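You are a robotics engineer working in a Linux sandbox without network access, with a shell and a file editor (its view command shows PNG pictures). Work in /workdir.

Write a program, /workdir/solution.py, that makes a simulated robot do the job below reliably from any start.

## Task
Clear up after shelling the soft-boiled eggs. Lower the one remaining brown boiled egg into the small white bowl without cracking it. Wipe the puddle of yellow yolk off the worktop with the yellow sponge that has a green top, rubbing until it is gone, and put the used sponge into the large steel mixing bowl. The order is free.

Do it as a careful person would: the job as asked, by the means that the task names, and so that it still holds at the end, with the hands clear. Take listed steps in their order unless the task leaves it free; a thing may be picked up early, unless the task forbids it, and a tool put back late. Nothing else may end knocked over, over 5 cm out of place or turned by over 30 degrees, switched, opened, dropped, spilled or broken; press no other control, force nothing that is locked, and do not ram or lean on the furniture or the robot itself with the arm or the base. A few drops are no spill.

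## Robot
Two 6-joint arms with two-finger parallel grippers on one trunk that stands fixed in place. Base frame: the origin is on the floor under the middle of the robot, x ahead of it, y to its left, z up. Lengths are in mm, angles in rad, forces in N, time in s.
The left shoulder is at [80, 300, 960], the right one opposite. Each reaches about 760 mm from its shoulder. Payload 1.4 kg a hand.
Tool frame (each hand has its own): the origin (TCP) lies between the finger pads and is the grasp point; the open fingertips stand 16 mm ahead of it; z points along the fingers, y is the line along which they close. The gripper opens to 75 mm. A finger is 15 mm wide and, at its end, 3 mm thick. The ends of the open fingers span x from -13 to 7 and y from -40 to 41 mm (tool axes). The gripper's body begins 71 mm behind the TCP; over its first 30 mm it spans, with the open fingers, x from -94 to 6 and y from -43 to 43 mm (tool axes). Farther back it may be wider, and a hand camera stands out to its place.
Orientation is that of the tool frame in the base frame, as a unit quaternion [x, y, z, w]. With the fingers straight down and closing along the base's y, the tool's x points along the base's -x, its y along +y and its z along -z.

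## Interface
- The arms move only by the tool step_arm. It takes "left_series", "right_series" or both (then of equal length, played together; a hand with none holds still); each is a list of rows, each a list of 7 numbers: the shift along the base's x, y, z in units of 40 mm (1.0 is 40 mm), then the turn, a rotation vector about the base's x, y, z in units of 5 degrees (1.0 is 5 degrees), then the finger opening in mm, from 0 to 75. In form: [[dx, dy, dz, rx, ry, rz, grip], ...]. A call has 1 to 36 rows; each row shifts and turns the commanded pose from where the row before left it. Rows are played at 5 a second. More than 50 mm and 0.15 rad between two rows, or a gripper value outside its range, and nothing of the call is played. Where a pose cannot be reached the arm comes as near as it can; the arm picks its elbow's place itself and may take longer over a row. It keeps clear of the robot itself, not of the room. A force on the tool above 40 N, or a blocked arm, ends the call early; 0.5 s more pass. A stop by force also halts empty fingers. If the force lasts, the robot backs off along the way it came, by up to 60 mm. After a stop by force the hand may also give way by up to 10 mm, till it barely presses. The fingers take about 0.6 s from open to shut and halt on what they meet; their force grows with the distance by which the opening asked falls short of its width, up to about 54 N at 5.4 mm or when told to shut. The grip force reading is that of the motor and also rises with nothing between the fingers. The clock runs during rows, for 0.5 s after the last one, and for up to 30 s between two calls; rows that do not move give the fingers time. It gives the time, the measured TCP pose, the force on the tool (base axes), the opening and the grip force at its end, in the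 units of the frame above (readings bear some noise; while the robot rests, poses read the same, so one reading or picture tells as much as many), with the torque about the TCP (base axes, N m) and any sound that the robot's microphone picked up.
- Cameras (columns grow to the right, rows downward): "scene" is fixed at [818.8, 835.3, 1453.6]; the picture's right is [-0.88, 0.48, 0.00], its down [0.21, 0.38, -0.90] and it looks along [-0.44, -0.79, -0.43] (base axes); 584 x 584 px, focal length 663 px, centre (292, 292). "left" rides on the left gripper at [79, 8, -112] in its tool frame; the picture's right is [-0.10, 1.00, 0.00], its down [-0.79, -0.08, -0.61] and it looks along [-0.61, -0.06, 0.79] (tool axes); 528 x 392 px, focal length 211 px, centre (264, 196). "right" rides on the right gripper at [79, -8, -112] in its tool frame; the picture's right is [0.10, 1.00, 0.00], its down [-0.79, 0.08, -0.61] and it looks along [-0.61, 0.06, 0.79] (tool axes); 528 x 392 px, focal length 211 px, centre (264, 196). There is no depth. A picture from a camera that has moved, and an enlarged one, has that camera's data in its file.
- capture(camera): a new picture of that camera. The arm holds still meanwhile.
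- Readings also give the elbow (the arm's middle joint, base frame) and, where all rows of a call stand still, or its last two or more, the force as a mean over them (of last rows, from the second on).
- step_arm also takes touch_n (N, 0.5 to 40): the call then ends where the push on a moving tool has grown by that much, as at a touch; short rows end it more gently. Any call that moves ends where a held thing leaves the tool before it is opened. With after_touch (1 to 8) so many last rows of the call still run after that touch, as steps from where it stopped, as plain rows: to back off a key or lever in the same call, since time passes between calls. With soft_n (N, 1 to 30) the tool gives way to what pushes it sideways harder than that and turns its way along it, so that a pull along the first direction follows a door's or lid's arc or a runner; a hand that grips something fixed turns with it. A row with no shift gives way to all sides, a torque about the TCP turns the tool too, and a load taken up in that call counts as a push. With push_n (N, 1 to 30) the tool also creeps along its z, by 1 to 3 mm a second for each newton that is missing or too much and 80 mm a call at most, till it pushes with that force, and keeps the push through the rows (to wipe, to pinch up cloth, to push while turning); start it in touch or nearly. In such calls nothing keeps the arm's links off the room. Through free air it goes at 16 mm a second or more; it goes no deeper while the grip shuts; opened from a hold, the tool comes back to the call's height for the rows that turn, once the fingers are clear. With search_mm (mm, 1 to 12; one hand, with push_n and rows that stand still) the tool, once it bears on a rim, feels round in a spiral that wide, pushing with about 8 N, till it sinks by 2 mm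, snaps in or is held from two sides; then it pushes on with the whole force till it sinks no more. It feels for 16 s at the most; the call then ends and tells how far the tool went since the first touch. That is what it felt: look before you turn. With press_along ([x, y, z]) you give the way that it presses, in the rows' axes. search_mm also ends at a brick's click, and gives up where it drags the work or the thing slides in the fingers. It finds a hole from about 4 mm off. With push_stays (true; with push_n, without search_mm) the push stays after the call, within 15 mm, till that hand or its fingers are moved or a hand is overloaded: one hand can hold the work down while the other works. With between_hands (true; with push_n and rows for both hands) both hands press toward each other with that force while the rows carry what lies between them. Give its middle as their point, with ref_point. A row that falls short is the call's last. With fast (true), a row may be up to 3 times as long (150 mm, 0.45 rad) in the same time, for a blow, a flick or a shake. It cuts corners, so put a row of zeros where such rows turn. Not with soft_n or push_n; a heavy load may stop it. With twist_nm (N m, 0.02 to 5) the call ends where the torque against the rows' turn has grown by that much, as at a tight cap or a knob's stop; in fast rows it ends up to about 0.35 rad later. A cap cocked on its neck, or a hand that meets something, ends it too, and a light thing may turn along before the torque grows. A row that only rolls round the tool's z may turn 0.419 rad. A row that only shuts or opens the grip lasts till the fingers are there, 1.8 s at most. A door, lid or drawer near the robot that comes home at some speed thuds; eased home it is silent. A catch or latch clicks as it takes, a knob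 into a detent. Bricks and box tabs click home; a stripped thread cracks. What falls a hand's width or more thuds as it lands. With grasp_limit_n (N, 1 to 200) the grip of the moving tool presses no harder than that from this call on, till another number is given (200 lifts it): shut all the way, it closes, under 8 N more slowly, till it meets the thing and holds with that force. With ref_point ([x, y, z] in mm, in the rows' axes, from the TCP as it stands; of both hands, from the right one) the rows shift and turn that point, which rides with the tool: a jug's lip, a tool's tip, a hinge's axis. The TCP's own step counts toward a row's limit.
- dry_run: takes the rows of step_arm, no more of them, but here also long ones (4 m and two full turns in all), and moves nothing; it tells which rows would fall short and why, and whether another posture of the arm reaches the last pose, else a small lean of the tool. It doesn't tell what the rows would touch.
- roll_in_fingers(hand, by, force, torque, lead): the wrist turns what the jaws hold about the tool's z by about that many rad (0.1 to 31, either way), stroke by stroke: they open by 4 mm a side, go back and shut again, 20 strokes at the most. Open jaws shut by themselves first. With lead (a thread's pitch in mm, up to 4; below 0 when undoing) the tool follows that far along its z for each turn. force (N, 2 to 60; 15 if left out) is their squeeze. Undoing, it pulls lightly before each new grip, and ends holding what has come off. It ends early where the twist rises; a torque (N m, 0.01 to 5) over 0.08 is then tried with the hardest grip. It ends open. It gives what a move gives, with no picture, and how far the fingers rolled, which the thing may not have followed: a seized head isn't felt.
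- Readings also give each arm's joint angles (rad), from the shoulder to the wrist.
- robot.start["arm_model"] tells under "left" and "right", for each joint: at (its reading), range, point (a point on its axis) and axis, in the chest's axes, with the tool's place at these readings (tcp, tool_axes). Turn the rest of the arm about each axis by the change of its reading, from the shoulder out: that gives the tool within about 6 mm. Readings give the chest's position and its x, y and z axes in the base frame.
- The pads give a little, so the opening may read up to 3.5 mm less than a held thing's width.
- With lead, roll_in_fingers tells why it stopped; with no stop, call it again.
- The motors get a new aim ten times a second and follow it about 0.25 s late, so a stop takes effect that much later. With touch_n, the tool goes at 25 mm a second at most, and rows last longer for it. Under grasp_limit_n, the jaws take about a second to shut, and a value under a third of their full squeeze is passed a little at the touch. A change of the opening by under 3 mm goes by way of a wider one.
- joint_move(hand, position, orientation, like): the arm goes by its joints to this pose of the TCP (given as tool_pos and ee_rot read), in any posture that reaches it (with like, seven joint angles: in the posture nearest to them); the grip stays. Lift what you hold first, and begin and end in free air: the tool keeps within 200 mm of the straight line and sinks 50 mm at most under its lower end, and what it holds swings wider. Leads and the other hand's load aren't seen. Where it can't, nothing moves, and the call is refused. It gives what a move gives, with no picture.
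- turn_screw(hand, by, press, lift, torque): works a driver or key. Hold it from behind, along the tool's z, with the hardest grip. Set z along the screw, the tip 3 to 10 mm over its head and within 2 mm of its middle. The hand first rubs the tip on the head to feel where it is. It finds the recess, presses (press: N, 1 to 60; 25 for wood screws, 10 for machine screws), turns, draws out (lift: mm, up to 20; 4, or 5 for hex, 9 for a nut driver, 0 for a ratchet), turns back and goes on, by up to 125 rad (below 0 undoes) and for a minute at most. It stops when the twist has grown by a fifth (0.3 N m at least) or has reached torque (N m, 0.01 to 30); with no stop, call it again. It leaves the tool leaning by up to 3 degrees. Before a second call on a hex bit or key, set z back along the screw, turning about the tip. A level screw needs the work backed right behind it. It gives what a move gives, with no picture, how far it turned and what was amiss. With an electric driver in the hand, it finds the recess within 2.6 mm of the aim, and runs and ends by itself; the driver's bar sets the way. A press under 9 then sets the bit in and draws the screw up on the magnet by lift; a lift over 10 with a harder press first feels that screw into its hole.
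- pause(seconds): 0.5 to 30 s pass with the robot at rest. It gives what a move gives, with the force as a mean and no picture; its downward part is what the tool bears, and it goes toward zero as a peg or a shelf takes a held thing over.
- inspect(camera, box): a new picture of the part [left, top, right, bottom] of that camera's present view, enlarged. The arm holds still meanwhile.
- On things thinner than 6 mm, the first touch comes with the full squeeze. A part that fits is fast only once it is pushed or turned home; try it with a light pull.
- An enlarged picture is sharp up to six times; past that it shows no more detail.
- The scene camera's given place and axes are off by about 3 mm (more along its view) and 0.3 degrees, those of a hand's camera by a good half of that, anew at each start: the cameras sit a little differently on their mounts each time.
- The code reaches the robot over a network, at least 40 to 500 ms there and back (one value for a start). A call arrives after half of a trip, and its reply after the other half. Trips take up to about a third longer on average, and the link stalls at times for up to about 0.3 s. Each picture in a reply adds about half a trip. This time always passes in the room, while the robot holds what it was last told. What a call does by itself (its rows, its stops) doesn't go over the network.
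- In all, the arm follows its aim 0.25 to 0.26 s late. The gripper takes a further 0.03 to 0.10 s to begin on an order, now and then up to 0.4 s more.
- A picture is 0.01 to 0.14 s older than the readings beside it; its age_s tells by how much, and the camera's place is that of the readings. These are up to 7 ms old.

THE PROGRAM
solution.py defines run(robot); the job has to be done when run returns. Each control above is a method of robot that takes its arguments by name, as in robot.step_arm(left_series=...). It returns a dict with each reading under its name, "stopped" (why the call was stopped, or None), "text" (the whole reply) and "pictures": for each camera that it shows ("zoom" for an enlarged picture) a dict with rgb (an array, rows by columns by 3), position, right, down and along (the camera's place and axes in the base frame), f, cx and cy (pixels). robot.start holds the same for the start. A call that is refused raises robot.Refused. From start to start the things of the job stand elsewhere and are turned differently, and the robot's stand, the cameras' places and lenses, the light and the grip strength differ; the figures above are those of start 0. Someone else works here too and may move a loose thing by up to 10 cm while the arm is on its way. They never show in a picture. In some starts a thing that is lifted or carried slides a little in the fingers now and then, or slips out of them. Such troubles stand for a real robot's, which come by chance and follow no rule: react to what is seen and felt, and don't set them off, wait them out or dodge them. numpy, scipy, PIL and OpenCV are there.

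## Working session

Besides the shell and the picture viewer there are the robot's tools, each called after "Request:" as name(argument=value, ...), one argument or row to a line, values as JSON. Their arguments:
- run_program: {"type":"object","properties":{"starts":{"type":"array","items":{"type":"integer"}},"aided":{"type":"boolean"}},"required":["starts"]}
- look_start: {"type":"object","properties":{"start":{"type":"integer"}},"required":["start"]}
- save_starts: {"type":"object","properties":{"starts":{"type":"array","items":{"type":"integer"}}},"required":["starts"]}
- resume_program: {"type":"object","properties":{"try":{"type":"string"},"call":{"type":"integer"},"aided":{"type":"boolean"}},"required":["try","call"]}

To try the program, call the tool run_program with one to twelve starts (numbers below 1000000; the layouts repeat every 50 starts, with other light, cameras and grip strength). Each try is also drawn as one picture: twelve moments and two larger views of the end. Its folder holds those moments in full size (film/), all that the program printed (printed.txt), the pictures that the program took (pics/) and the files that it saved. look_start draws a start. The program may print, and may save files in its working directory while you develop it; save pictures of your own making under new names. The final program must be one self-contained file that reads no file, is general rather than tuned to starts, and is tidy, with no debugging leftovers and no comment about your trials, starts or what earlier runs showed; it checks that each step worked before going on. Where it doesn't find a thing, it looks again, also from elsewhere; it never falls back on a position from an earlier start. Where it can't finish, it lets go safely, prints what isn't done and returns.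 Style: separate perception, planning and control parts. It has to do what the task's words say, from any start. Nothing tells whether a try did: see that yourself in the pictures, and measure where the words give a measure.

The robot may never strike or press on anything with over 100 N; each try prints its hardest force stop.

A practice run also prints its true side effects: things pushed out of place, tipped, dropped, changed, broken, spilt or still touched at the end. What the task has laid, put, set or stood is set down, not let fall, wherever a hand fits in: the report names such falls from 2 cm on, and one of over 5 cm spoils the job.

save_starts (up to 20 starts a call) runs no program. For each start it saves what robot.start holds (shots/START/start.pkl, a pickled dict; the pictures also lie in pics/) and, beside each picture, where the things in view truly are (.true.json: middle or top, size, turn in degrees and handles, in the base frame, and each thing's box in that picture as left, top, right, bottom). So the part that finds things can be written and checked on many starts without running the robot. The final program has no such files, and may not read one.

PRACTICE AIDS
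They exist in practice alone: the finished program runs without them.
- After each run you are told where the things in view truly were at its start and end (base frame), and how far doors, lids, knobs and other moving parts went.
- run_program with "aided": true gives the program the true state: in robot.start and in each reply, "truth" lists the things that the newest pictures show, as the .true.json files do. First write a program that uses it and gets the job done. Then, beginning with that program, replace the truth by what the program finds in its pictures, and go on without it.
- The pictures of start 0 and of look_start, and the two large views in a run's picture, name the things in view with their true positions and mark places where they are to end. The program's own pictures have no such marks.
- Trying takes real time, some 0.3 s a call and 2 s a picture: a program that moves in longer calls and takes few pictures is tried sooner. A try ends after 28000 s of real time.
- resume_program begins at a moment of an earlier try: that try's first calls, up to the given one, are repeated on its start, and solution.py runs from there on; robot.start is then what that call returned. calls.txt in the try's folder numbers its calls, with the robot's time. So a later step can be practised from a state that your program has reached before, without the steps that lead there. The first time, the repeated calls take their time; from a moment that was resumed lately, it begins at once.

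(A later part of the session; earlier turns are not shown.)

```bash
cd /workdir && sed -n 338,536p src/3_ctl.py
```

```text
            foot = find_bowl(view, shape, bowls[shape], 140, arm.level, slack=15)
            if foot is None and confirmed:  # glare may wash out the rim of a bowl that another picture has shown
                foot = find_bowl(view, shape, bowls[shape], 14, arm.level, slack=15, strictness=0.7)
            compare(shape.name, 'hand', foot)  #DEV
            if foot is None:
                bowls[shape], confirmed = self.locate(shape.name, self.search_bowl), True
                continue
            moved, bowls[shape] = flat_distance(foot, bowls[shape]), foot
            if moved < 40:
                return view, moved
        raise Setback(f"the {shape.name} could not be made out")

    def go_over_bowl(self, opening):
        """Bring the held thing over the bowl. Gives that pose and the one in which to let go."""
        arm, shape, bowls = self.arm, self.bowl, self.worktop.bowls
        for again in range(4):
            _, moved = self.sight_bowl()
            over, inside, room = plan_set_down(arm.model, self.worktop, shape, arm.load, opening, self.fragility)
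            self.check_room(room)
            arm.follow([over], speed=90)
            foot = find_bowl(arm.look(), shape, bowls[shape], 110, arm.level, slack=15)
            compare(shape.name, 'over', foot)  #DEV
            if foot is not None and flat_distance(foot, bowls[shape]) < 18:
                return over, (inside[0] + 0.3 * (foot - bowls[shape]), inside[1])
            if again and moved < 8 and foot is None:  # too little of the rim shows from here
                return over, inside
        raise Setback(f"the {shape.name} does not keep still")

    def set_down(self, over, pose, opening):
        """Lower the held thing till it rests, let go, and draw the hand back."""
        arm, (place, axes) = self.arm, pose
        way_out = unit(over[0] - place)
        arm.reach((place + way_out * 45, axes), speed=60)
        arm.reach((place + way_out * 13, axes), speed=40)
        arm.settle((place + way_out * 13, axes), sideways=2.0, otherwise=6.0)
        arm.reach(pose, speed=18)
        arm.touch_down(place[2])
        note('down at', arm.place - place)  #DEV
        if np.linalg.norm(arm.place - place) > 25:
            raise Setback("the load did not come to rest where it should")
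        arm.shift(-0.3 * arm.lag)
        setattr(self.worktop, self.name, arm.carried())
        arm.open(opening)
        arm.follow([(place + way_out * 40, axes), (over[0] + UP * 8, over[1])], speed=60)

    def put_into_bowl(self):
        opening = self.release_opening()
        self.set_down(*self.go_over_bowl(opening), opening)

    def put_back(self):
        """Set the held thing down where it was taken from."""
        over = self.arm.model.nearest(*backed_off(self.arm.taken_at, 70))
        self.arm.travel(self.worktop, over, speed=100)
        self.set_down(over, self.arm.taken_at, self.release_opening())

    def lies_in_bowl(self):
        """Whether the thing's colour is to be seen in the bowl."""
        view, _ = self.sight_bowl()
        share = share_in_bowl(view, self.colour(view), self.bowl, self.worktop.bowls[self.bowl])
        note('share in', self.bowl.name, share)  #DEV
        return share > 0.015

    def recover(self):
        """After a setback: keep what is still held, else open; and rise clear."""
        arm = self.arm
        if arm.held is not None:
            arm.close(arm.squeeze)
        if arm.held is None or arm.width < 15:
            arm.open()
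        arm.follow([(np.array([*arm.place[:2], max(arm.place[2], WORKTOP + 135)]), arm.pose[1])], speed=80)
        arm.renew_aim()

    def attempt(self):
        if self.bowl not in self.worktop.bowls:  # no way is safe while its place is unknown
            self.worktop.bowls[self.bowl] = self.locate(self.bowl.name, self.search_bowl)
        if self.arm.held is None:
            if self.arm.taken_at is not None and self.lies_in_bowl():
                return
            self.pick_up()
        self.use()
        self.put_into_bowl()
        if not self.lies_in_bowl():
            raise Setback(f"the {self.name} is not to be seen in the {self.bowl.name}")

    def carry_out(self):
        try:
            for _ in range(ATTEMPTS):
                self.done = succeeds(self.attempt)
                if self.done:
                    break
                succeeds(self.recover)
        except Impasse as impasse:
            print(f"Giving up: {impasse}")
            succeeds(self.recover)
        if self.arm.held is not None and not succeeds(self.put_back):
            succeeds(self.recover)
            succeeds(self.put_back)
        succeeds(self.park)


class EggJob(Job):
    """Lowers the egg into the white bowl."""

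    name, bowl, colour, fragility = "egg", WHITE_BOWL, staticmethod(egg_colour), EGG_FRAGILITY

    def __init__(self, robot, arm, worktop):
        super().__init__(robot, arm, worktop)
        self.bowl_shifted = False

    def release_opening(self):
        return self.arm.width + 9

    def plan_grasp(self, inertia):
        worktop = self.worktop
        goal, cost = plan_egg_grasp(self.arm.model, worktop, self.arm.pose[1], inertia)
        if cost > 16 and not self.bowl_shifted and flat_distance(worktop.egg.centre, worktop.bowls[self.bowl]) < 135:
            self.shift_bowl()
            raise Setback("the bowl stood too near the egg")
        if cost > 45:
            raise Setback("the egg lies where the fingers cannot get round it")
        return goal

    def check_room(self, room):
        if room < 4 and not self.bowl_shifted:
            self.put_back()
            self.shift_bowl()
            raise Setback("the bowl stood too far off")
        if room < -2:
            raise Setback("the hand cannot bring the egg down to the bowl's bottom")

    def take_rim(self):
        """Shut the fingers on the bowl's rim. Gives that pose, and the shift that the bowl needs."""
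        arm, worktop = self.arm, self.worktop
        self.sight_bowl()
        foot = worktop.bowls[self.bowl]
        (place, axes), shift = plan_bowl_shift(arm.model, worktop)
        arm.open(RIM_OPENING)
        arm.travel(worktop, arm.model.nearest(place - axes[:, 2] * 60, axes))
        seen = find_bowl(arm.look(), self.bowl, foot, 110, foot[2], slack=8)
        compare(self.bowl.name, 'rim', seen)  #DEV
        if seen is None:
            self.note_bowl(self.scene())
        else:
            worktop.bowls[self.bowl] = seen
        if flat_distance(worktop.bowls[self.bowl], foot) > 18:
            raise Setback("the bowl has been moved")
        place = place + 0.5 * (worktop.bowls[self.bowl] - foot)
        arm.reach((place, axes), speed=40)
        arm.settle((place, axes), sideways=3.0)
        arm.close(RIM_SQUEEZE)
        if not 1 < arm.width < 15:
            raise Setback("the fingers did not close on the bowl's rim")
        return (place, axes), shift

    def shift_bowl(self):
        """Slide the bowl a little, holding it by its rim."""
        arm = self.arm
        (place, axes), shift = self.take_rim()
        self.bowl_shifted = True
        arm.reach((place + shift, axes), speed=25)
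        arm.settle((place + shift, axes), sideways=4.0, otherwise=6.0)
        self.worktop.bowls[self.bowl] += shift
        arm.shift(-0.7 * arm.lag)
        arm.open(RIM_OPENING)
        arm.shift(-axes[:, 2] * 60, speed=60)
        arm.open()
        self.sight_bowl()

    def pick_up(self):
        arm, worktop = self.arm, self.worktop
        if arm.heard_crash:
            raise Impasse("the egg has broken")
        worktop.egg = self.locate("egg", find_egg)
        if not self.bowl_shifted and room_for_egg(arm.model, worktop) < 5.5:
            self.shift_bowl()
        inertia = (1.5 ** count / 70 for count in itertools.count())  # so that the choice of grip settles
        goal = self.hover(find_egg, lambda: self.plan_grasp(next(inertia)), gaps=(125, 48), sideways=4.0)
        arm.reach(backed_off(goal, 2), speed=45)
        for slack in (5.5, 7.5, 11):
            self.straddle()
            arm.close(EGG_SQUEEZE)
            if not 36 < arm.width < 62:
                raise Setback("the fingers did not close on the egg")
            miss = self.egg_off_grip()
            note('egg held', miss + EGG_IN_TOOL)  #DEV
            if np.abs(miss).max() < slack:
                break
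            arm.open()
        else:
            raise Setback("the fingers get no sure hold of the egg")
        arm.hold(worktop.egg, EGG_SURFACE[::5], arm.pose)
        arm.squeeze = EGG_HOLD
        worktop.egg = None
        arm.follow([backed_off(arm.aimed_pose, 45)], speed=50)

    def egg_off_grip(self):
        """How far the egg lies from its place between the fingers, in the tool's axes."""
        arm = self.arm
        egg = find_egg(arm.look(), arm.level, self.worktop.egg)
```

```bash
cd /workdir && cat src/0_head.py src/2_plan.py
```

```text
"""Clear up after shelling the eggs.

The left hand lowers the egg into the white bowl. The right hand wipes up the yolk
with the sponge and sets the sponge down in the steel bowl.

Lengths are in mm and in the base frame. A pose is a pair of the TCP's place and a
matrix whose columns are the tool's axes.
"""
import itertools
import math
from dataclasses import dataclass

import cv2
import numpy as np
from scipy.ndimage import binary_fill_holes, map_coordinates, median_filter, minimum_filter1d
from scipy.optimize import least_squares
from scipy.spatial.transform import Rotation

# ======================================================================================
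# The things of the job, and geometry
# ======================================================================================

WORKTOP = 900.0
WORK_AREA = np.array([[270.0, -640.0], [860.0, 640.0]])
EGG_HALF = np.array([28.5, 21.7, 21.7])
SPONGE_HALF = np.array([48.0, 33.0, 16.0])
SCOURER = 9.5  # thickness of the sponge's green layer


@dataclass(frozen=True)
class BowlShape:
    """A bowl: its wall as (radius, height) from the middle to the rim, and its lip's width."""
    name: str
    wall: tuple
    lip: float
    least_score: float  # that a picture has to give it

    @property
    def radius(self):
        return self.wall[-1][0]

    @property
    def height(self):
        return self.wall[-1][1]


WHITE_BOWL = BowlShape("white bowl", ((0, 6), (28, 6), (46, 16), (61, 32), (71, 51), (75, 67)), 4.0, 0.32)
STEEL_BOWL = BowlShape("steel bowl", ((0, 1), (45, 1), (68, 19), (87, 43), (99, 72), (103, 97), (110, 99)), 7.0, 0.24)


@dataclass
class Thing:
    """Where a thing lies: its middle, and its axes (length, width, height) as columns."""
    centre: np.ndarray
    axes: np.ndarray

    @property
    def yaw(self):
        return math.degrees(math.atan2(self.axes[1, 0], self.axes[0, 0]))

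    def apart(self, other):
        """How differently two things lie; a degree counts as a mm."""
        return flat_distance(self.centre, other.centre) + abs(wrap(self.yaw - other.yaw, 180))


X, Y, UP = np.eye(3)


def unit(v):
    return v / np.maximum(np.linalg.norm(v, axis=-1, keepdims=True), 1e-9)


def rotation(vector):
    return Rotation.from_rotvec(vector).as_matrix()


def rotation_vector(matrix):
    return Rotation.from_matrix(matrix).as_rotvec()


def about(axis, radians):
    return rotation(np.multiply.outer(radians, axis))


def yawed(degrees):
    return about(UP, np.radians(degrees))


def circle(count):
    """Evenly spaced points on the level unit circle."""
    return yawed(np.arange(count) * 360 / count)[:, :, 0]


def wrap(angle, period):
    return (angle + period / 2) % period - period / 2


def flat_distance(a, b):
    return np.linalg.norm((np.asarray(a) - b)[..., :2], axis=-1)


def grid(*values):
    return np.array(list(itertools.product(*values)), float)


def in_work_area(point):
    return np.all((point[..., :2] > WORK_AREA[0]) & (point[..., :2] < WORK_AREA[1]), axis=-1)


# ======================================================================================
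# Planning
# ======================================================================================

OPEN = 75.0
NUDGE_OPENING, RIM_OPENING = 32.0, 40.0
BOWL_SHIFT = 35.0  # how far the white bowl may be slid, once, so that it stays in its place
EGG_IN_TOOL = np.array([-1.0, 0.0, 4.0])  # well on the pads, yet so that the egg meets the bowl before the tips do
LINE_OF_SIGHT = np.linspace(EGG_IN_TOOL, (79, 0, -112), 9)  # from the grip to the hand's camera
SPONGE_GRIP_HEIGHT = 14.0  # of the TCP over the sponge's middle: the fingertips stay off the worktop
EGG_FRAGILITY, SPONGE_FRAGILITY = 0.5, 0.15
TURN_STEP = 15.0
TURNS = np.arange(-6, 7) * TURN_STEP  # by which the sponge may be turned on the worktop, in degrees


def tool_axes(heading, tilt, roll=0.0):
    """Fingers leaning from straight down toward a heading, then rolled; all in degrees."""
    return yawed(heading) @ about(Y, -np.radians(tilt)) @ np.diag([-1.0, 1.0, -1.0]) @ yawed(roll)


def angle_between(a, b):
    return np.degrees(np.linalg.norm(rotation_vector(a @ np.swapaxes(b, -1, -2)), axis=-1))


class ArmModel:
    """An arm's kinematics, with the joint offsets by which the hand differs from its readings.

    Joints: base, shoulder, elbow, wrist pitch, wrist yaw, roll.
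    """
    SHOULDER, UPPER, FORE, LINK, ELBOW_BEND = 20.0, 264.0, 252.3, 74.0, 0.240
    WRIST = np.array([-44.0, 0.0, -166.5])
    LONGEST, EASY = 513.0, 490.0  # from the shoulder to the wrist's pitch joint
    LOW = np.array([-1.5, -1.2, 0.0, -1.5, -1.45, -2.0])
    HIGH = np.array([1.5, 2.0, 2.9, 1.5, 1.45, 2.0])
    STRIDE = np.array([0.09, 0.06, 0.09, 0.12, 0.12, 0.14])  # in one row; more makes the arm sway

    def __init__(self, base):
        self.base = base
        self.offsets = np.zeros(4)
        self.sightings = []

    def bearing(self, point):
        return math.degrees(math.atan2(point[1] - self.base[1], point[0] - self.base[0]))

    def offset_axes(self, place, axes):
        """The axes of the base, of the three pitch joints, of the yaw and of the roll."""
        pitch = unit(np.cross(UP, place + axes @ self.WRIST - self.base))
        roll = axes[..., 2] + 0 * pitch
        return np.stack([UP + 0 * pitch, pitch, unit(np.cross(pitch, roll)), roll], axis=-1)

    def true_axes(self, place, read):
        return rotation(self.offset_axes(place, read) @ self.offsets) @ read

    def read_axes(self, place, true):
        read = true
        for _ in range(3):
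            read = rotation(-self.offset_axes(place, read) @ self.offsets) @ true
        return read

    def calibrate(self, place, read, normals, weights):
        """Find the offsets that make the room's edges, as seen so far, run along the base's axes."""
        axes = self.offset_axes(place, read)
        if len(normals) < 30:
            return
        if not self.sightings:
            turns = np.radians(grid(*[np.arange(-10, 10.1, 1.25)] * 3))
            votes = np.exp(-(np.abs(rotation(turns) @ normals.T).min(axis=1) / 0.018) ** 2) @ weights
            self.offsets = np.linalg.pinv(axes) @ turns[votes.argmax()]
        self.sightings.append((axes, normals, weights))

        def residuals(offsets):
            skews = [np.abs(n @ rotation(a @ offsets).T).min(axis=1) * w / 0.012 for a, n, w in self.sightings]
            skews = np.concatenate(skews)
            return np.concatenate([skews / np.sqrt(1 + skews ** 2), offsets / 0.04])

        self.offsets = least_squares(residuals, self.offsets, x_scale=0.01, max_nfev=30).x

    def inverse(self, place, read):
        """Joint angles, and the stretch that the pose asks of the arm."""
        wrist = place + read @ self.WRIST - self.base
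        base = np.arctan2(wrist[..., 1], wrist[..., 0])
        local = about(UP, -base) @ read
        pitch = np.arctan2(local[..., 0, 2], local[..., 2, 2]) % (2 * math.pi)
        yaw = np.arcsin(np.clip(local[..., 1, 2], -1, 1))
        roll = np.arctan2(local[..., 1, 0], local[..., 1, 1])
        out = np.linalg.norm(wrist[..., :2], axis=-1) - self.SHOULDER - self.LINK * np.sin(pitch)
        up = wrist[..., 2] - self.LINK * np.cos(pitch)
        stretch = np.hypot(out, up)
        elbow = np.arccos((np.clip(stretch, 50, self.LONGEST) ** 2 - self.UPPER ** 2 - self.FORE ** 2)
                          / (2 * self.UPPER * self.FORE))
        shoulder = np.arctan2(out, up) - np.arctan2(self.FORE * np.sin(elbow), self.UPPER + self.FORE * np.cos(elbow))
        elbow = elbow + self.ELBOW_BEND
        return np.stack([base, shoulder, elbow, pitch - shoulder - elbow, yaw, roll], axis=-1), stretch

    def forward(self, joints):
        base, shoulder, elbow, bend, yaw, roll = np.moveaxis(joints, -1, 0)
        pitch = shoulder + elbow + bend
        links = ((self.UPPER, shoulder), (self.FORE, shoulder + elbow - self.ELBOW_BEND), (self.LINK, pitch))
        out = self.SHOULDER + sum(length * np.sin(angle) for length, angle in links)
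        up = sum(length * np.cos(angle) for length, angle in links)
        read = about(UP, base) @ about(Y, pitch) @ about(X, -yaw) @ about(UP, roll)
        return self.base + np.stack([out * np.cos(base), out * np.sin(base), up], axis=-1) - read @ self.WRIST, read

    def nearest(self, place, true):
        """The pose itself or, where the arm cannot take it, one near it that it can."""
        joints, _ = self.inverse(place, self.read_axes(place, true))
        place, read = self.forward(np.clip(joints, self.LOW, self.HIGH))
        return place, self.true_axes(place, read)

    def strain(self, place, true):
        """0 for an easy pose, about 5 at the end of the reach or of a joint's range, steeply more beyond."""
        joints, stretch = self.inverse(place, self.read_axes(place, true))
        room = np.minimum(joints - self.LOW, self.HIGH - joints).min(axis=-1)
        tight = np.maximum((stretch - self.EASY) / (self.LONGEST - self.EASY), 1 - room / 0.15).clip(0)
        return 5 * tight ** 2 + 100 * (tight - 1).clip(0)


def hand_points(opening):
    """Points on the hand, in the tool frame: those of the fingers' ends, and all the others."""
    def fingers(heights):
        points = []
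        for z in heights:
            back = np.interp(z, (-57, -40, -20, 0, 16), (-94, -48, -27, -15, -8))
            thick = np.interp(z, (-57, 0, 16), (26, 5, 3))
            sides = np.outer((-1, 1), (opening / 2, opening / 2 + thick)).ravel()
            points.append(grid(np.linspace(back, 6, 2 + int(-back / 25)), sides, [z]))
        return np.vstack(points)

    plate = grid((-94, -60, -25, 6), np.linspace(-43, 43, 5), (-72, -89))
    ring = circle(8) * 29
    housing = np.vstack([ring + (-44, 0, z) for z in (-103, -118, -140, -165, -190)])
    stalk = grid(np.linspace(-15, 75, 10), (-7, 7), (-4, 4))
    stalk[:, 2] += -123.5 + 0.09 * stalk[:, 0]
    camera = grid((-11, 11), (-19, 0, 19), (-11, 11)) @ about(Y, -0.65).T + (86, 0, -120)
    return fingers((16, 4, -8)), np.vstack([fingers((-20, -32, -44, -57, -69)), plate, housing, stalk, camera])


def placed(points, place, axes):
    """Points of the tool frame in the base frame, for one pose or many."""
    return points @ np.swapaxes(axes, -1, -2) + place[..., None, :]


def gap_to_wall(points, shape, foot):
    """Distance from a bowl's wall; less outside it, where a point may be part of a finger that pierces it."""
    spot = np.stack([flat_distance(points, foot), points[..., 2] - foot[2]], axis=-1)
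    wall, gap = np.array(shape.wall, float), np.inf
    for a, b in zip(wall, wall[1:]):
        along = ((spot - a) @ (b - a) / ((b - a) @ (b - a))).clip(0, 1)
        gap = np.minimum(gap, np.linalg.norm(spot - a - along[..., None] * (b - a), axis=-1))
    return gap - 12 * (height_over_bowl(points, shape, foot) < 0)


def gap_to_bowl(points, shape, foot):
    """Distance from the drum that encloses a bowl, below 0 inside it: nothing is to get under the rim."""
    beside, above = flat_distance(points, foot) - shape.radius, points[..., 2] - foot[2] - shape.height
    return np.hypot(beside.clip(0), above.clip(0)) + np.maximum(beside, above).clip(None, 0)


def height_over_bowl(points, shape, foot):
    return points[..., 2] - foot[2] - np.interp(flat_distance(points, foot), *np.array(shape.wall).T)


class Worktop:
    """What is known of the things on the worktop."""

    def __init__(self):
        self.bowls = {}
        self.egg = None
        self.sponge = None
        self.yolk = None

    def gap(self, points, skip=None):
        """The least distance of these points from all things but `skip`."""
        gaps = [np.full(points.shape[:-1], 500.0)]
        gaps += [gap_to_bowl(points, shape, foot) for shape, foot in self.bowls.items() if shape is not skip]
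        if self.egg is not None and self.egg is not skip:
            gaps.append(np.linalg.norm(points - self.egg.centre, axis=-1) - EGG_HALF[0])
        if self.sponge is not None and self.sponge is not skip:
            gaps.append((np.abs((points - self.sponge.centre) @ self.sponge.axes) - SPONGE_HALF).max(axis=-1))
        return np.min(gaps, axis=0).min(axis=-1)

    def overhang(self, place):
        """How far a place may lie in front of the worktop, which surely reaches as near as the yolk."""
        return 0 * place[..., 0] if self.yolk is None else (self.yolk[0] - 45 - place[..., 0]).clip(0)


def crowding(gap, wanted):
    """0 with the wanted gap, 5 with half of it, 20 at a touch."""
    return 20 * (1 - gap / wanted).clip(0) ** 2


def pose_cost(model, worktop, place, axes, opening, target):
    """How awkward poses are in which the fingers work on `target`."""
    place = place + 0 * axes[..., 0]
    cost = model.strain(place, axes)
    likely = cost < cost.min() + 40
    tips, rest = (placed(points, place[likely], axes[likely]) for points in hand_points(opening))
    cost[likely] += (crowding(np.minimum(worktop.gap(tips, target), worktop.gap(rest, target)), 32)
                     + crowding(rest[..., 2].min(axis=-1) - WORKTOP, 24))
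    cost[~likely] += 100
    return cost


def straight(start, end, step=35.0, turn=6.0):
    """Evenly spaced poses after `start`, up to `end`."""
    count = math.ceil(max(1, np.linalg.norm(end[0] - start[0]) / step, angle_between(start[1], end[1]) / turn))
    share = np.arange(1, count + 1)[:, None] / count
    return start[0] + share * (end[0] - start[0]), rotation(share * rotation_vector(end[1] @ start[1].T)) @ start[1]


def plan_route(model, worktop, start, end, body, laden):
    """Poses that lead from `start` to `end` and keep the points of `body` off the things."""
    def detours(pose):
        inward = unit((model.base - pose[0]) * (1, 1, 0))
        return [model.nearest(pose[0] + UP * up + inward * back, pose[1])
                for up, back in ((0, 0), (45, 0), (95, 0), (150, 40), (0, 50), (70, 70), (140, 130))]

    def cost(a, b):
        length = np.linalg.norm(b[0] - a[0])
        places, axes = model.nearest(*straight(a, b, step=15))
        points = placed(body, places, axes)
        tight = (crowding(worktop.gap(points), 35) + crowding(points[..., 2].min(axis=-1) - WORKTOP, 25)
                 + laden * worktop.overhang(places) / 50)
        return tight.mean() * (length + 2 * angle_between(a[1], b[1])) / 15 + length / 40

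    firsts = [(cost(start, pose), pose) for pose in detours(start)]
    lasts = [(cost(pose, end), pose) for pose in detours(end)]
    (_, first), (_, last) = min(itertools.product(firsts, lasts),
                                key=lambda pair: pair[0][0] + cost(pair[0][1], pair[1][1]) + pair[1][0])
    return [first, last, end]


def backed_off(pose, distance):
    """A pose from which the open fingers can slide down round what lies at `pose`."""
    place, axes = pose
    return place + unit(0.6 * UP - axes[..., 2]) * distance, axes


def grip_cost(model, worktop, place, axes, target):
    """How awkward grips are, counting fingers that come down out of line and a camera that cannot see them."""
    above, _ = model.nearest(*backed_off((place, axes), 48))
    askew = ((above - model.nearest(place, axes)[0]) * axes[..., 1]).sum(axis=-1)
    hidden = crowding(worktop.gap(placed(LINE_OF_SIGHT, place, axes), target), 24)
    return pose_cost(model, worktop, place, axes, OPEN, target) + (askew / 3) ** 2 + hidden


def plan_look(model, target, height, before):
    """A pose this high over the worktop, and short of the target, with the fingers pointing at it."""
    heading = model.bearing(target)
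    place = np.array([*target[:2], WORKTOP + height]) - yawed(heading)[:, 0] * before
    tilts = np.arange(14.0, 60.0, 2.0)
    axes = tool_axes(heading, tilts)
    cost = model.strain(place, axes) + np.abs(tilts - 0.85 * math.degrees(math.atan2(before, height))) / 10
    return model.nearest(place, axes[cost.argmin()])


def plan_bowl_look(model, worktop, shape, camera, body):
    """A pose from which the hand's camera (a view in the tool frame) sees the most of a bowl's rim."""
    top = worktop.bowls[shape] + UP * shape.height
    heading = model.bearing(top)
    before, above, tilt = grid(np.arange(0, 121, 15), np.arange(60, 131, 14), np.arange(14, 57, 3)).T
    place, axes = top + np.outer(above, UP) - np.outer(before, yawed(heading)[:, 0]), tool_axes(heading, tilt)
    rim = top + circle(24) * (shape.radius + np.resize((-8, 15), 24))[:, None]
    hidden = 1 - camera.sees((rim - place[:, None]) @ axes).mean(axis=-1)
    steepness = unit(place + axes @ camera.origin - top)[:, 2]
    cost = (model.strain(place, axes) + crowding(worktop.gap(placed(body, place, axes)), 40) + 20 * hidden ** 2
            + 60 * (0.6 - steepness).clip(0) ** 2 + above / 40 + worktop.overhang(place) / 30)
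    best = cost.argmin()
    note('bowl look', before[best], above[best], tilt[best], 'hidden', float(hidden[best]), 'steep', steepness[best], cost[best])  #DEV
    return model.nearest(place[best], axes[best])


def plan_egg_grasp(model, worktop, present, inertia):
    """A grip as nearly across the egg as the reach allows, since narrow fingers fit best into the bowl; and its cost.

    `inertia` weighs each degree by which the hand has to turn from its `present` axes.
    """
    egg = worktop.egg
    swing, tilt = grid(np.arange(-80, 81, 4), np.arange(14, 55, 3)).T
    axes = tool_axes(model.bearing(egg.centre) + swing, tilt)
    place = egg.centre - axes @ EGG_IN_TOOL
    lengthwise = axes[..., 1] @ egg.axes[:, 0]
    cost = (grip_cost(model, worktop, place, axes, egg) + 8 * lengthwise ** 2 + (swing / 45) ** 2
            + ((tilt - 26) / 15) ** 2)
    best = (cost + inertia * angle_between(axes, present)).argmin()
    note('egg grasp', swing[best], tilt[best], cost[best])  #DEV
    return (place[best], axes[best]), cost[best]


def plan_sponge_grasp(model, worktop, sponge, deeper=0.0):
    """A grip across the sponge's width in which it can also be rubbed flat over the yolk."""
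    end, tilt, behind = grid((0, 180), np.arange(20, 53, 2), (3, 10, 17, 24)).T
    ahead = yawed(sponge.yaw + end)[..., 0]
    axes = tool_axes(sponge.yaw + end, tilt)
    place = sponge.centre + UP * (SPONGE_GRIP_HEIGHT - deeper) - ahead * behind[:, None]
    heading = model.bearing(worktop.yolk)
    wiping = worktop.yolk + UP * 25 + np.outer(25 - behind, yawed(heading)[:, 0])
    wiping = model.strain(wiping, tool_axes(heading, tilt))
    awkward = grip_cost(model, worktop, place, axes, worktop.sponge)
    cost = awkward + np.minimum(wiping, 5 + wiping / 10) + ((tilt - 28) / 20) ** 2 + (behind / 14) ** 2
    best = cost.argmin()
    return (place[best], axes[best]), cost[best] - (cost - awkward).min()


def better_places(model, worktop):
    """Shifts of the sponge, each with the cost of gripping it there after each of the TURNS."""
    sponge = worktop.sponge
    spare = max(sponge.centre[0] - worktop.yolk[0], 0.0)  # the worktop surely reaches as near as the yolk
    for pull, aside in grid(np.linspace(0, spare, 1 + round(spare / 30)), (-40, 0, 40)):
        shift = np.array([-pull, aside, 0.0])
        centre = sponge.centre + shift
        tight = (crowding(worktop.gap(centre[None], sponge) - 54, 20)
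                 + crowding(flat_distance(centre, worktop.yolk) - 65, 35))
        yaws = sponge.yaw + TURNS
        grasp = np.array([plan_sponge_grasp(model, worktop, Thing(centre, yawed(yaw)))[1] for yaw in yaws])
        skew = wrap(yaws - model.bearing(centre), 180)
        out_of_reach = 25 + flat_distance(centre, model.base) / 10
        yield shift, (np.minimum(2 * grasp, out_of_reach) + (skew / 25) ** 2 * (grasp < 12)
                      + tight + np.linalg.norm(shift) / 40 + np.abs(TURNS) / 60)


def plan_nudge(model, worktop):
    """How the fingertips, pressed on the sponge's top, can slide and turn it to where it can be gripped.

    Gives the opening, the tool's axes at the start, the shift and the turn in degrees.
    """
    sponge = worktop.sponge
    swings = TURNS[1:-1]
    styles = [(tilt, 0) for tilt in (25, 35, 44, 52)] + list(itertools.product((55, 63, 70), (-80, 80)))
    tilt, roll = np.repeat(np.array(styles, float), len(swings), axis=0).T
    swing = np.tile(swings, len(styles))
    axes = tool_axes(model.bearing(sponge.centre) + swing, tilt, roll)

    def press_cost(centre):
        cost = (swing / 60) ** 2 + (tilt / 60) ** 2
        for opening, group in ((NUDGE_OPENING, roll == 0), (0.0, roll != 0)):
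            place, _ = pressing_pose(centre, axes[group])
            cost[group] += pose_cost(model, worktop, place, axes[group], opening, sponge)
        return cost

    first, options = press_cost(sponge.centre), []
    for shift, outcomes in better_places(model, worktop):
        last = press_cost(sponge.centre + shift)
        for index, (turn, outcome) in itertools.product(range(len(axes)), zip(TURNS, outcomes)):
            if swing[index] + turn in swings and not (turn and roll[index]) and (shift[0] or turn):
                options.append((outcome + first[index] + last[index + round(turn / TURN_STEP)], index, shift, turn))
    cost, index, shift, turn = min(options, key=lambda option: option[0])
    note('nudge', cost, (tilt[index], roll[index]), swing[index], shift, turn)  #DEV
    return (0.0 if roll[index] else NUDGE_OPENING), axes[index], shift, turn


def pressing_pose(centre, axes):
    """The pose in which the fingertips touch the middle of the sponge's top."""
    return centre + UP * (SPONGE_HALF[2] + 4) - axes @ np.array([-1.0, 0.0, 14.0]), axes


def plan_pinch(model, worktop):
    """A grip on as much of a corner or end of the sponge as the open fingers get round, and its cost."""
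    sponge = worktop.sponge
    ring = circle(180)
    rim = ring / np.abs(ring / SPONGE_HALF).max(axis=1, keepdims=True) @ yawed(sponge.yaw).T
    swing, tilt = grid(np.arange(-60, 61, 4), np.arange(24, 55, 3)).T
    heading = model.bearing(sponge.centre) + swing
    places, bites = [], []
    for frame in yawed(heading):
        points = rim @ frame
        depth, side, _ = points[points[:, 0].argsort()].T
        left, right = np.maximum.accumulate(side), np.minimum.accumulate(side)
        last = np.flatnonzero((left - right < OPEN - 2) & (depth < 0))[-1]
        middle = (left[last] + right[last]) / 2
        places.append(sponge.centre + frame @ (depth[last] - 10, middle, SPONGE_GRIP_HEIGHT - 6))
        bites.append(depth[last] - depth[0])
    place, axes = np.array(places), tool_axes(heading, tilt)
    cost = grip_cost(model, worktop, place, axes, sponge) + ((45 - np.array(bites)).clip(0) / 8) ** 2
    best = cost.argmin()
    note('pinch', swing[best], tilt[best], bites[best], cost[best])  #DEV
    return (place[best], axes[best]), cost[best]


def plan_pull(worktop, pose):
    """A way back from the hob and upward that is clear for as far as the hand may spring."""
    aside, rise = grid(np.arange(-30, 31, 10), (30, 40, 50, 60)).T
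    ways = yawed(aside) @ about(Y, np.radians(rise)) @ -X
    places = pose[0] + ways[:, None] * np.arange(25, 201, 25)[:, None]
    gaps = worktop.gap(placed(np.vstack(hand_points(40)), places, pose[1]), worktop.sponge)
    return ways[(crowding(gaps, 50).sum(axis=1) + (aside / 20) ** 2 + rise / 15).argmin()]


def plan_lay_down(model, worktop, grip):
    """The pose in which to let go of the sponge, pinched in the pose `grip`, at a better place."""
    centre, options = worktop.sponge.centre, []
    for shift, outcomes in better_places(model, worktop):
        place, axes = centre + shift + yawed(TURNS) @ (grip[0] - centre), yawed(TURNS) @ grip[1]
        cost = outcomes + pose_cost(model, worktop, place, axes, OPEN, worktop.sponge) + crowding(-shift[:1], 50)
        options += zip(cost, place, axes)
    return min(options, key=lambda option: option[0])[1:]


def plan_topple(model, worktop):
    """The poses between which the shut fingers push over the sponge that stands on its side, and their cost."""
    sponge = worktop.sponge
    way, swing, tilt = grid((-1, 1), np.arange(-60, 61, 15), np.arange(15, 61, 5)).T  # -1 leaves it green side up
    push = np.outer(way, unit(sponge.axes[:, 2] * (1, 1, 0)))
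    axes = tool_axes(model.bearing(sponge.centre) + swing, tilt)
    place = sponge.centre + UP * 13 - axes[..., 2] * 16
    start, end, landing = place - push * 52, place + push * 35, sponge.centre + push * 50
    cost = (pose_cost(model, worktop, start, axes, 0.0, None) + pose_cost(model, worktop, end, axes, 0.0, sponge)
            + crowding(worktop.gap(landing[:, None], sponge) - 25, 30) + worktop.overhang(landing) / 2 + 8 * way)
    best = cost.argmin()
    note('topple', way[best], swing[best], tilt[best], cost[best])  #DEV
    return (start[best], axes[best]), (end[best], axes[best]), cost[best]


def plan_strokes(worktop, spots, along, count):
    """Where to land the sponge, one stroke after another, so that it covers the most yolk that is left.

    The sponge takes up what lies under it but pushes aside what its edge meets, so it
    is lifted between strokes, and each stroke is short and runs along its length.
    """
    axes = np.column_stack([along, np.cross(UP, along)])
    cells, amounts = np.unique(np.round(spots @ axes / 4) * 4, axis=0, return_counts=True)
    amounts = np.sqrt(amounts)
    places = grid(*(np.arange(low - 12, high + 13, 4) for low, high in zip(cells.min(axis=0), cells.max(axis=0))))
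    offsets = (places[:, None] - cells) / (40, 22)
    cover = np.exp(-(offsets ** 6 + 0.15 * offsets ** 2).sum(axis=-1))
    room = worktop.gap((places @ axes.T + UP * WORKTOP)[:, None] + np.outer((-110, -50, 0, 40), along))
    appeal, chosen = (room / 45).clip(0.01, 1) ** 8, []
    for _ in range(count):
        best = (cover @ amounts * appeal).argmax()
        amounts *= 1 - 0.7 * cover[best]
        appeal[np.abs(places - places[best])[:, 1] < 6] *= 0.85
        chosen.append(axes @ places[best])
    return chosen


def plan_rubbing(place, along, lift):
    """The aims for rubbing to and fro about `place`, and then rising by `lift`."""
    return [place + along * way for way in (22, -26, 30, -30, 30, -12)] + [place + 0.36 * lift, place + lift]


def plan_set_down(model, worktop, shape, load, opening, fragility):
    """How to bring `load` (points in the tool frame) lowest into a bowl with the hand clear of the rim.

    `fragility` weighs each mm that the load would sink when let go. Gives the pose over the bowl,
    the pose in it, and the room that the hand has there, less what the arm lacks in reach.
    """
    foot = worktop.bowls[shape]
    heading = model.bearing(foot)
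    outward = yawed(heading)[:, 0]
    tips, rest = hand_points(opening)
    swing, tilt, ahead = grid((-24, 0, 24), np.arange(0, 61, 2), np.arange(-24, 25, 4)).T
    axes = tool_axes(heading + swing, tilt)
    place = foot + np.outer(ahead, outward) - axes @ load.mean(axis=0)
    place[:, 2] -= np.minimum(*(height_over_bowl(placed(points, place, axes), shape, foot).min(axis=-1) - margin
                                for points, margin in ((load, 0), (tips, 7))))
    heights = placed(load, place, axes)[..., 2]
    over = place + np.outer(foot[2] + shape.height + 28 - heights.min(axis=-1), UP - 0.1 * outward)
    middle = heights.mean(axis=-1)
    cost = (model.strain(place, axes) + 0.2 * model.strain(over - 15 * outward, axes)
            + ((middle - middle.min()) * fragility) ** 2 + (swing / 20) ** 2 + (ahead * fragility / 5) ** 2)
    likely = np.argsort(cost)[:400]
    gap = np.inf
    for share in (0.0, 0.15, 0.3, 0.5, 0.75):
        points = placed(rest, *model.nearest(place[likely] + share * (over - place)[likely], axes[likely]))
        gap = np.minimum(gap, gap_to_wall(points, shape, foot).min(axis=-1))
        gap = np.minimum(gap, np.minimum(worktop.gap(points, shape), points[..., 2].min(axis=-1) - WORKTOP))
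    choice = (cost[likely] + 1.5 * crowding(gap, 17)).argmin()
    best = likely[choice]
    note('set down', swing[best], tilt[best], 'ahead', ahead[best], 'middle', middle[best], middle.min(), 'gap', gap[choice], 'cost', cost[best])  #DEV
    inside = place[best], axes[best]
    room = gap[choice] - np.linalg.norm(model.nearest(*inside)[0] - place[best])
    return model.nearest(over[best], axes[best]), inside, room


def room_for_egg(model, worktop):
    """The room that the hand will have in the white bowl, even with a poor grip on the egg."""
    load = EGG_SURFACE[::5] @ about(Y, -0.65).T + EGG_IN_TOOL - (3, 0, 1)
    return plan_set_down(model, worktop, WHITE_BOWL, load, 57, EGG_FRAGILITY)[2]


def plan_bowl_shift(model, worktop):
    """A grip on the white bowl's rim, and a shift into easier reach and away from the egg."""
    foot, egg = worktop.bowls[WHITE_BOWL], worktop.egg.centre
    feet = foot + circle(24) * BOWL_SHIFT
    astray = (np.abs(feet[:, 0] - egg[0] - 20) - 40).clip(0)  # the worktop is surely free in line with the egg
    cost = (((flat_distance(feet, model.base) - 570).clip(0) / 12) ** 2 + (astray / 4) ** 2
            + crowding(flat_distance(feet, egg) - 100, 70))
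    shift = feet[cost.argmin()] - foot
    swing, tilt, roll = grid(np.arange(-90, 91, 10), np.arange(10, 41, 4), (-90, 90)).T
    heading = model.bearing(foot) + swing
    axes = tool_axes(heading, tilt, roll)
    place = foot + UP * (WHITE_BOWL.height - 6) - yawed(heading)[..., 0] * (WHITE_BOWL.radius - 4)
    cost = ((tilt - 20) / 6) ** 2 + (swing / 50) ** 2
    for by in (0, shift, UP * 50, shift + UP * 50):
        cost += pose_cost(model, worktop, place + by, axes, RIM_OPENING, WHITE_BOWL)
    best = cost.argmin()
    note('bowl shift', shift, swing[best], tilt[best], roll[best], cost[best])  #DEV
    return (place[best], axes[best]), shift
```

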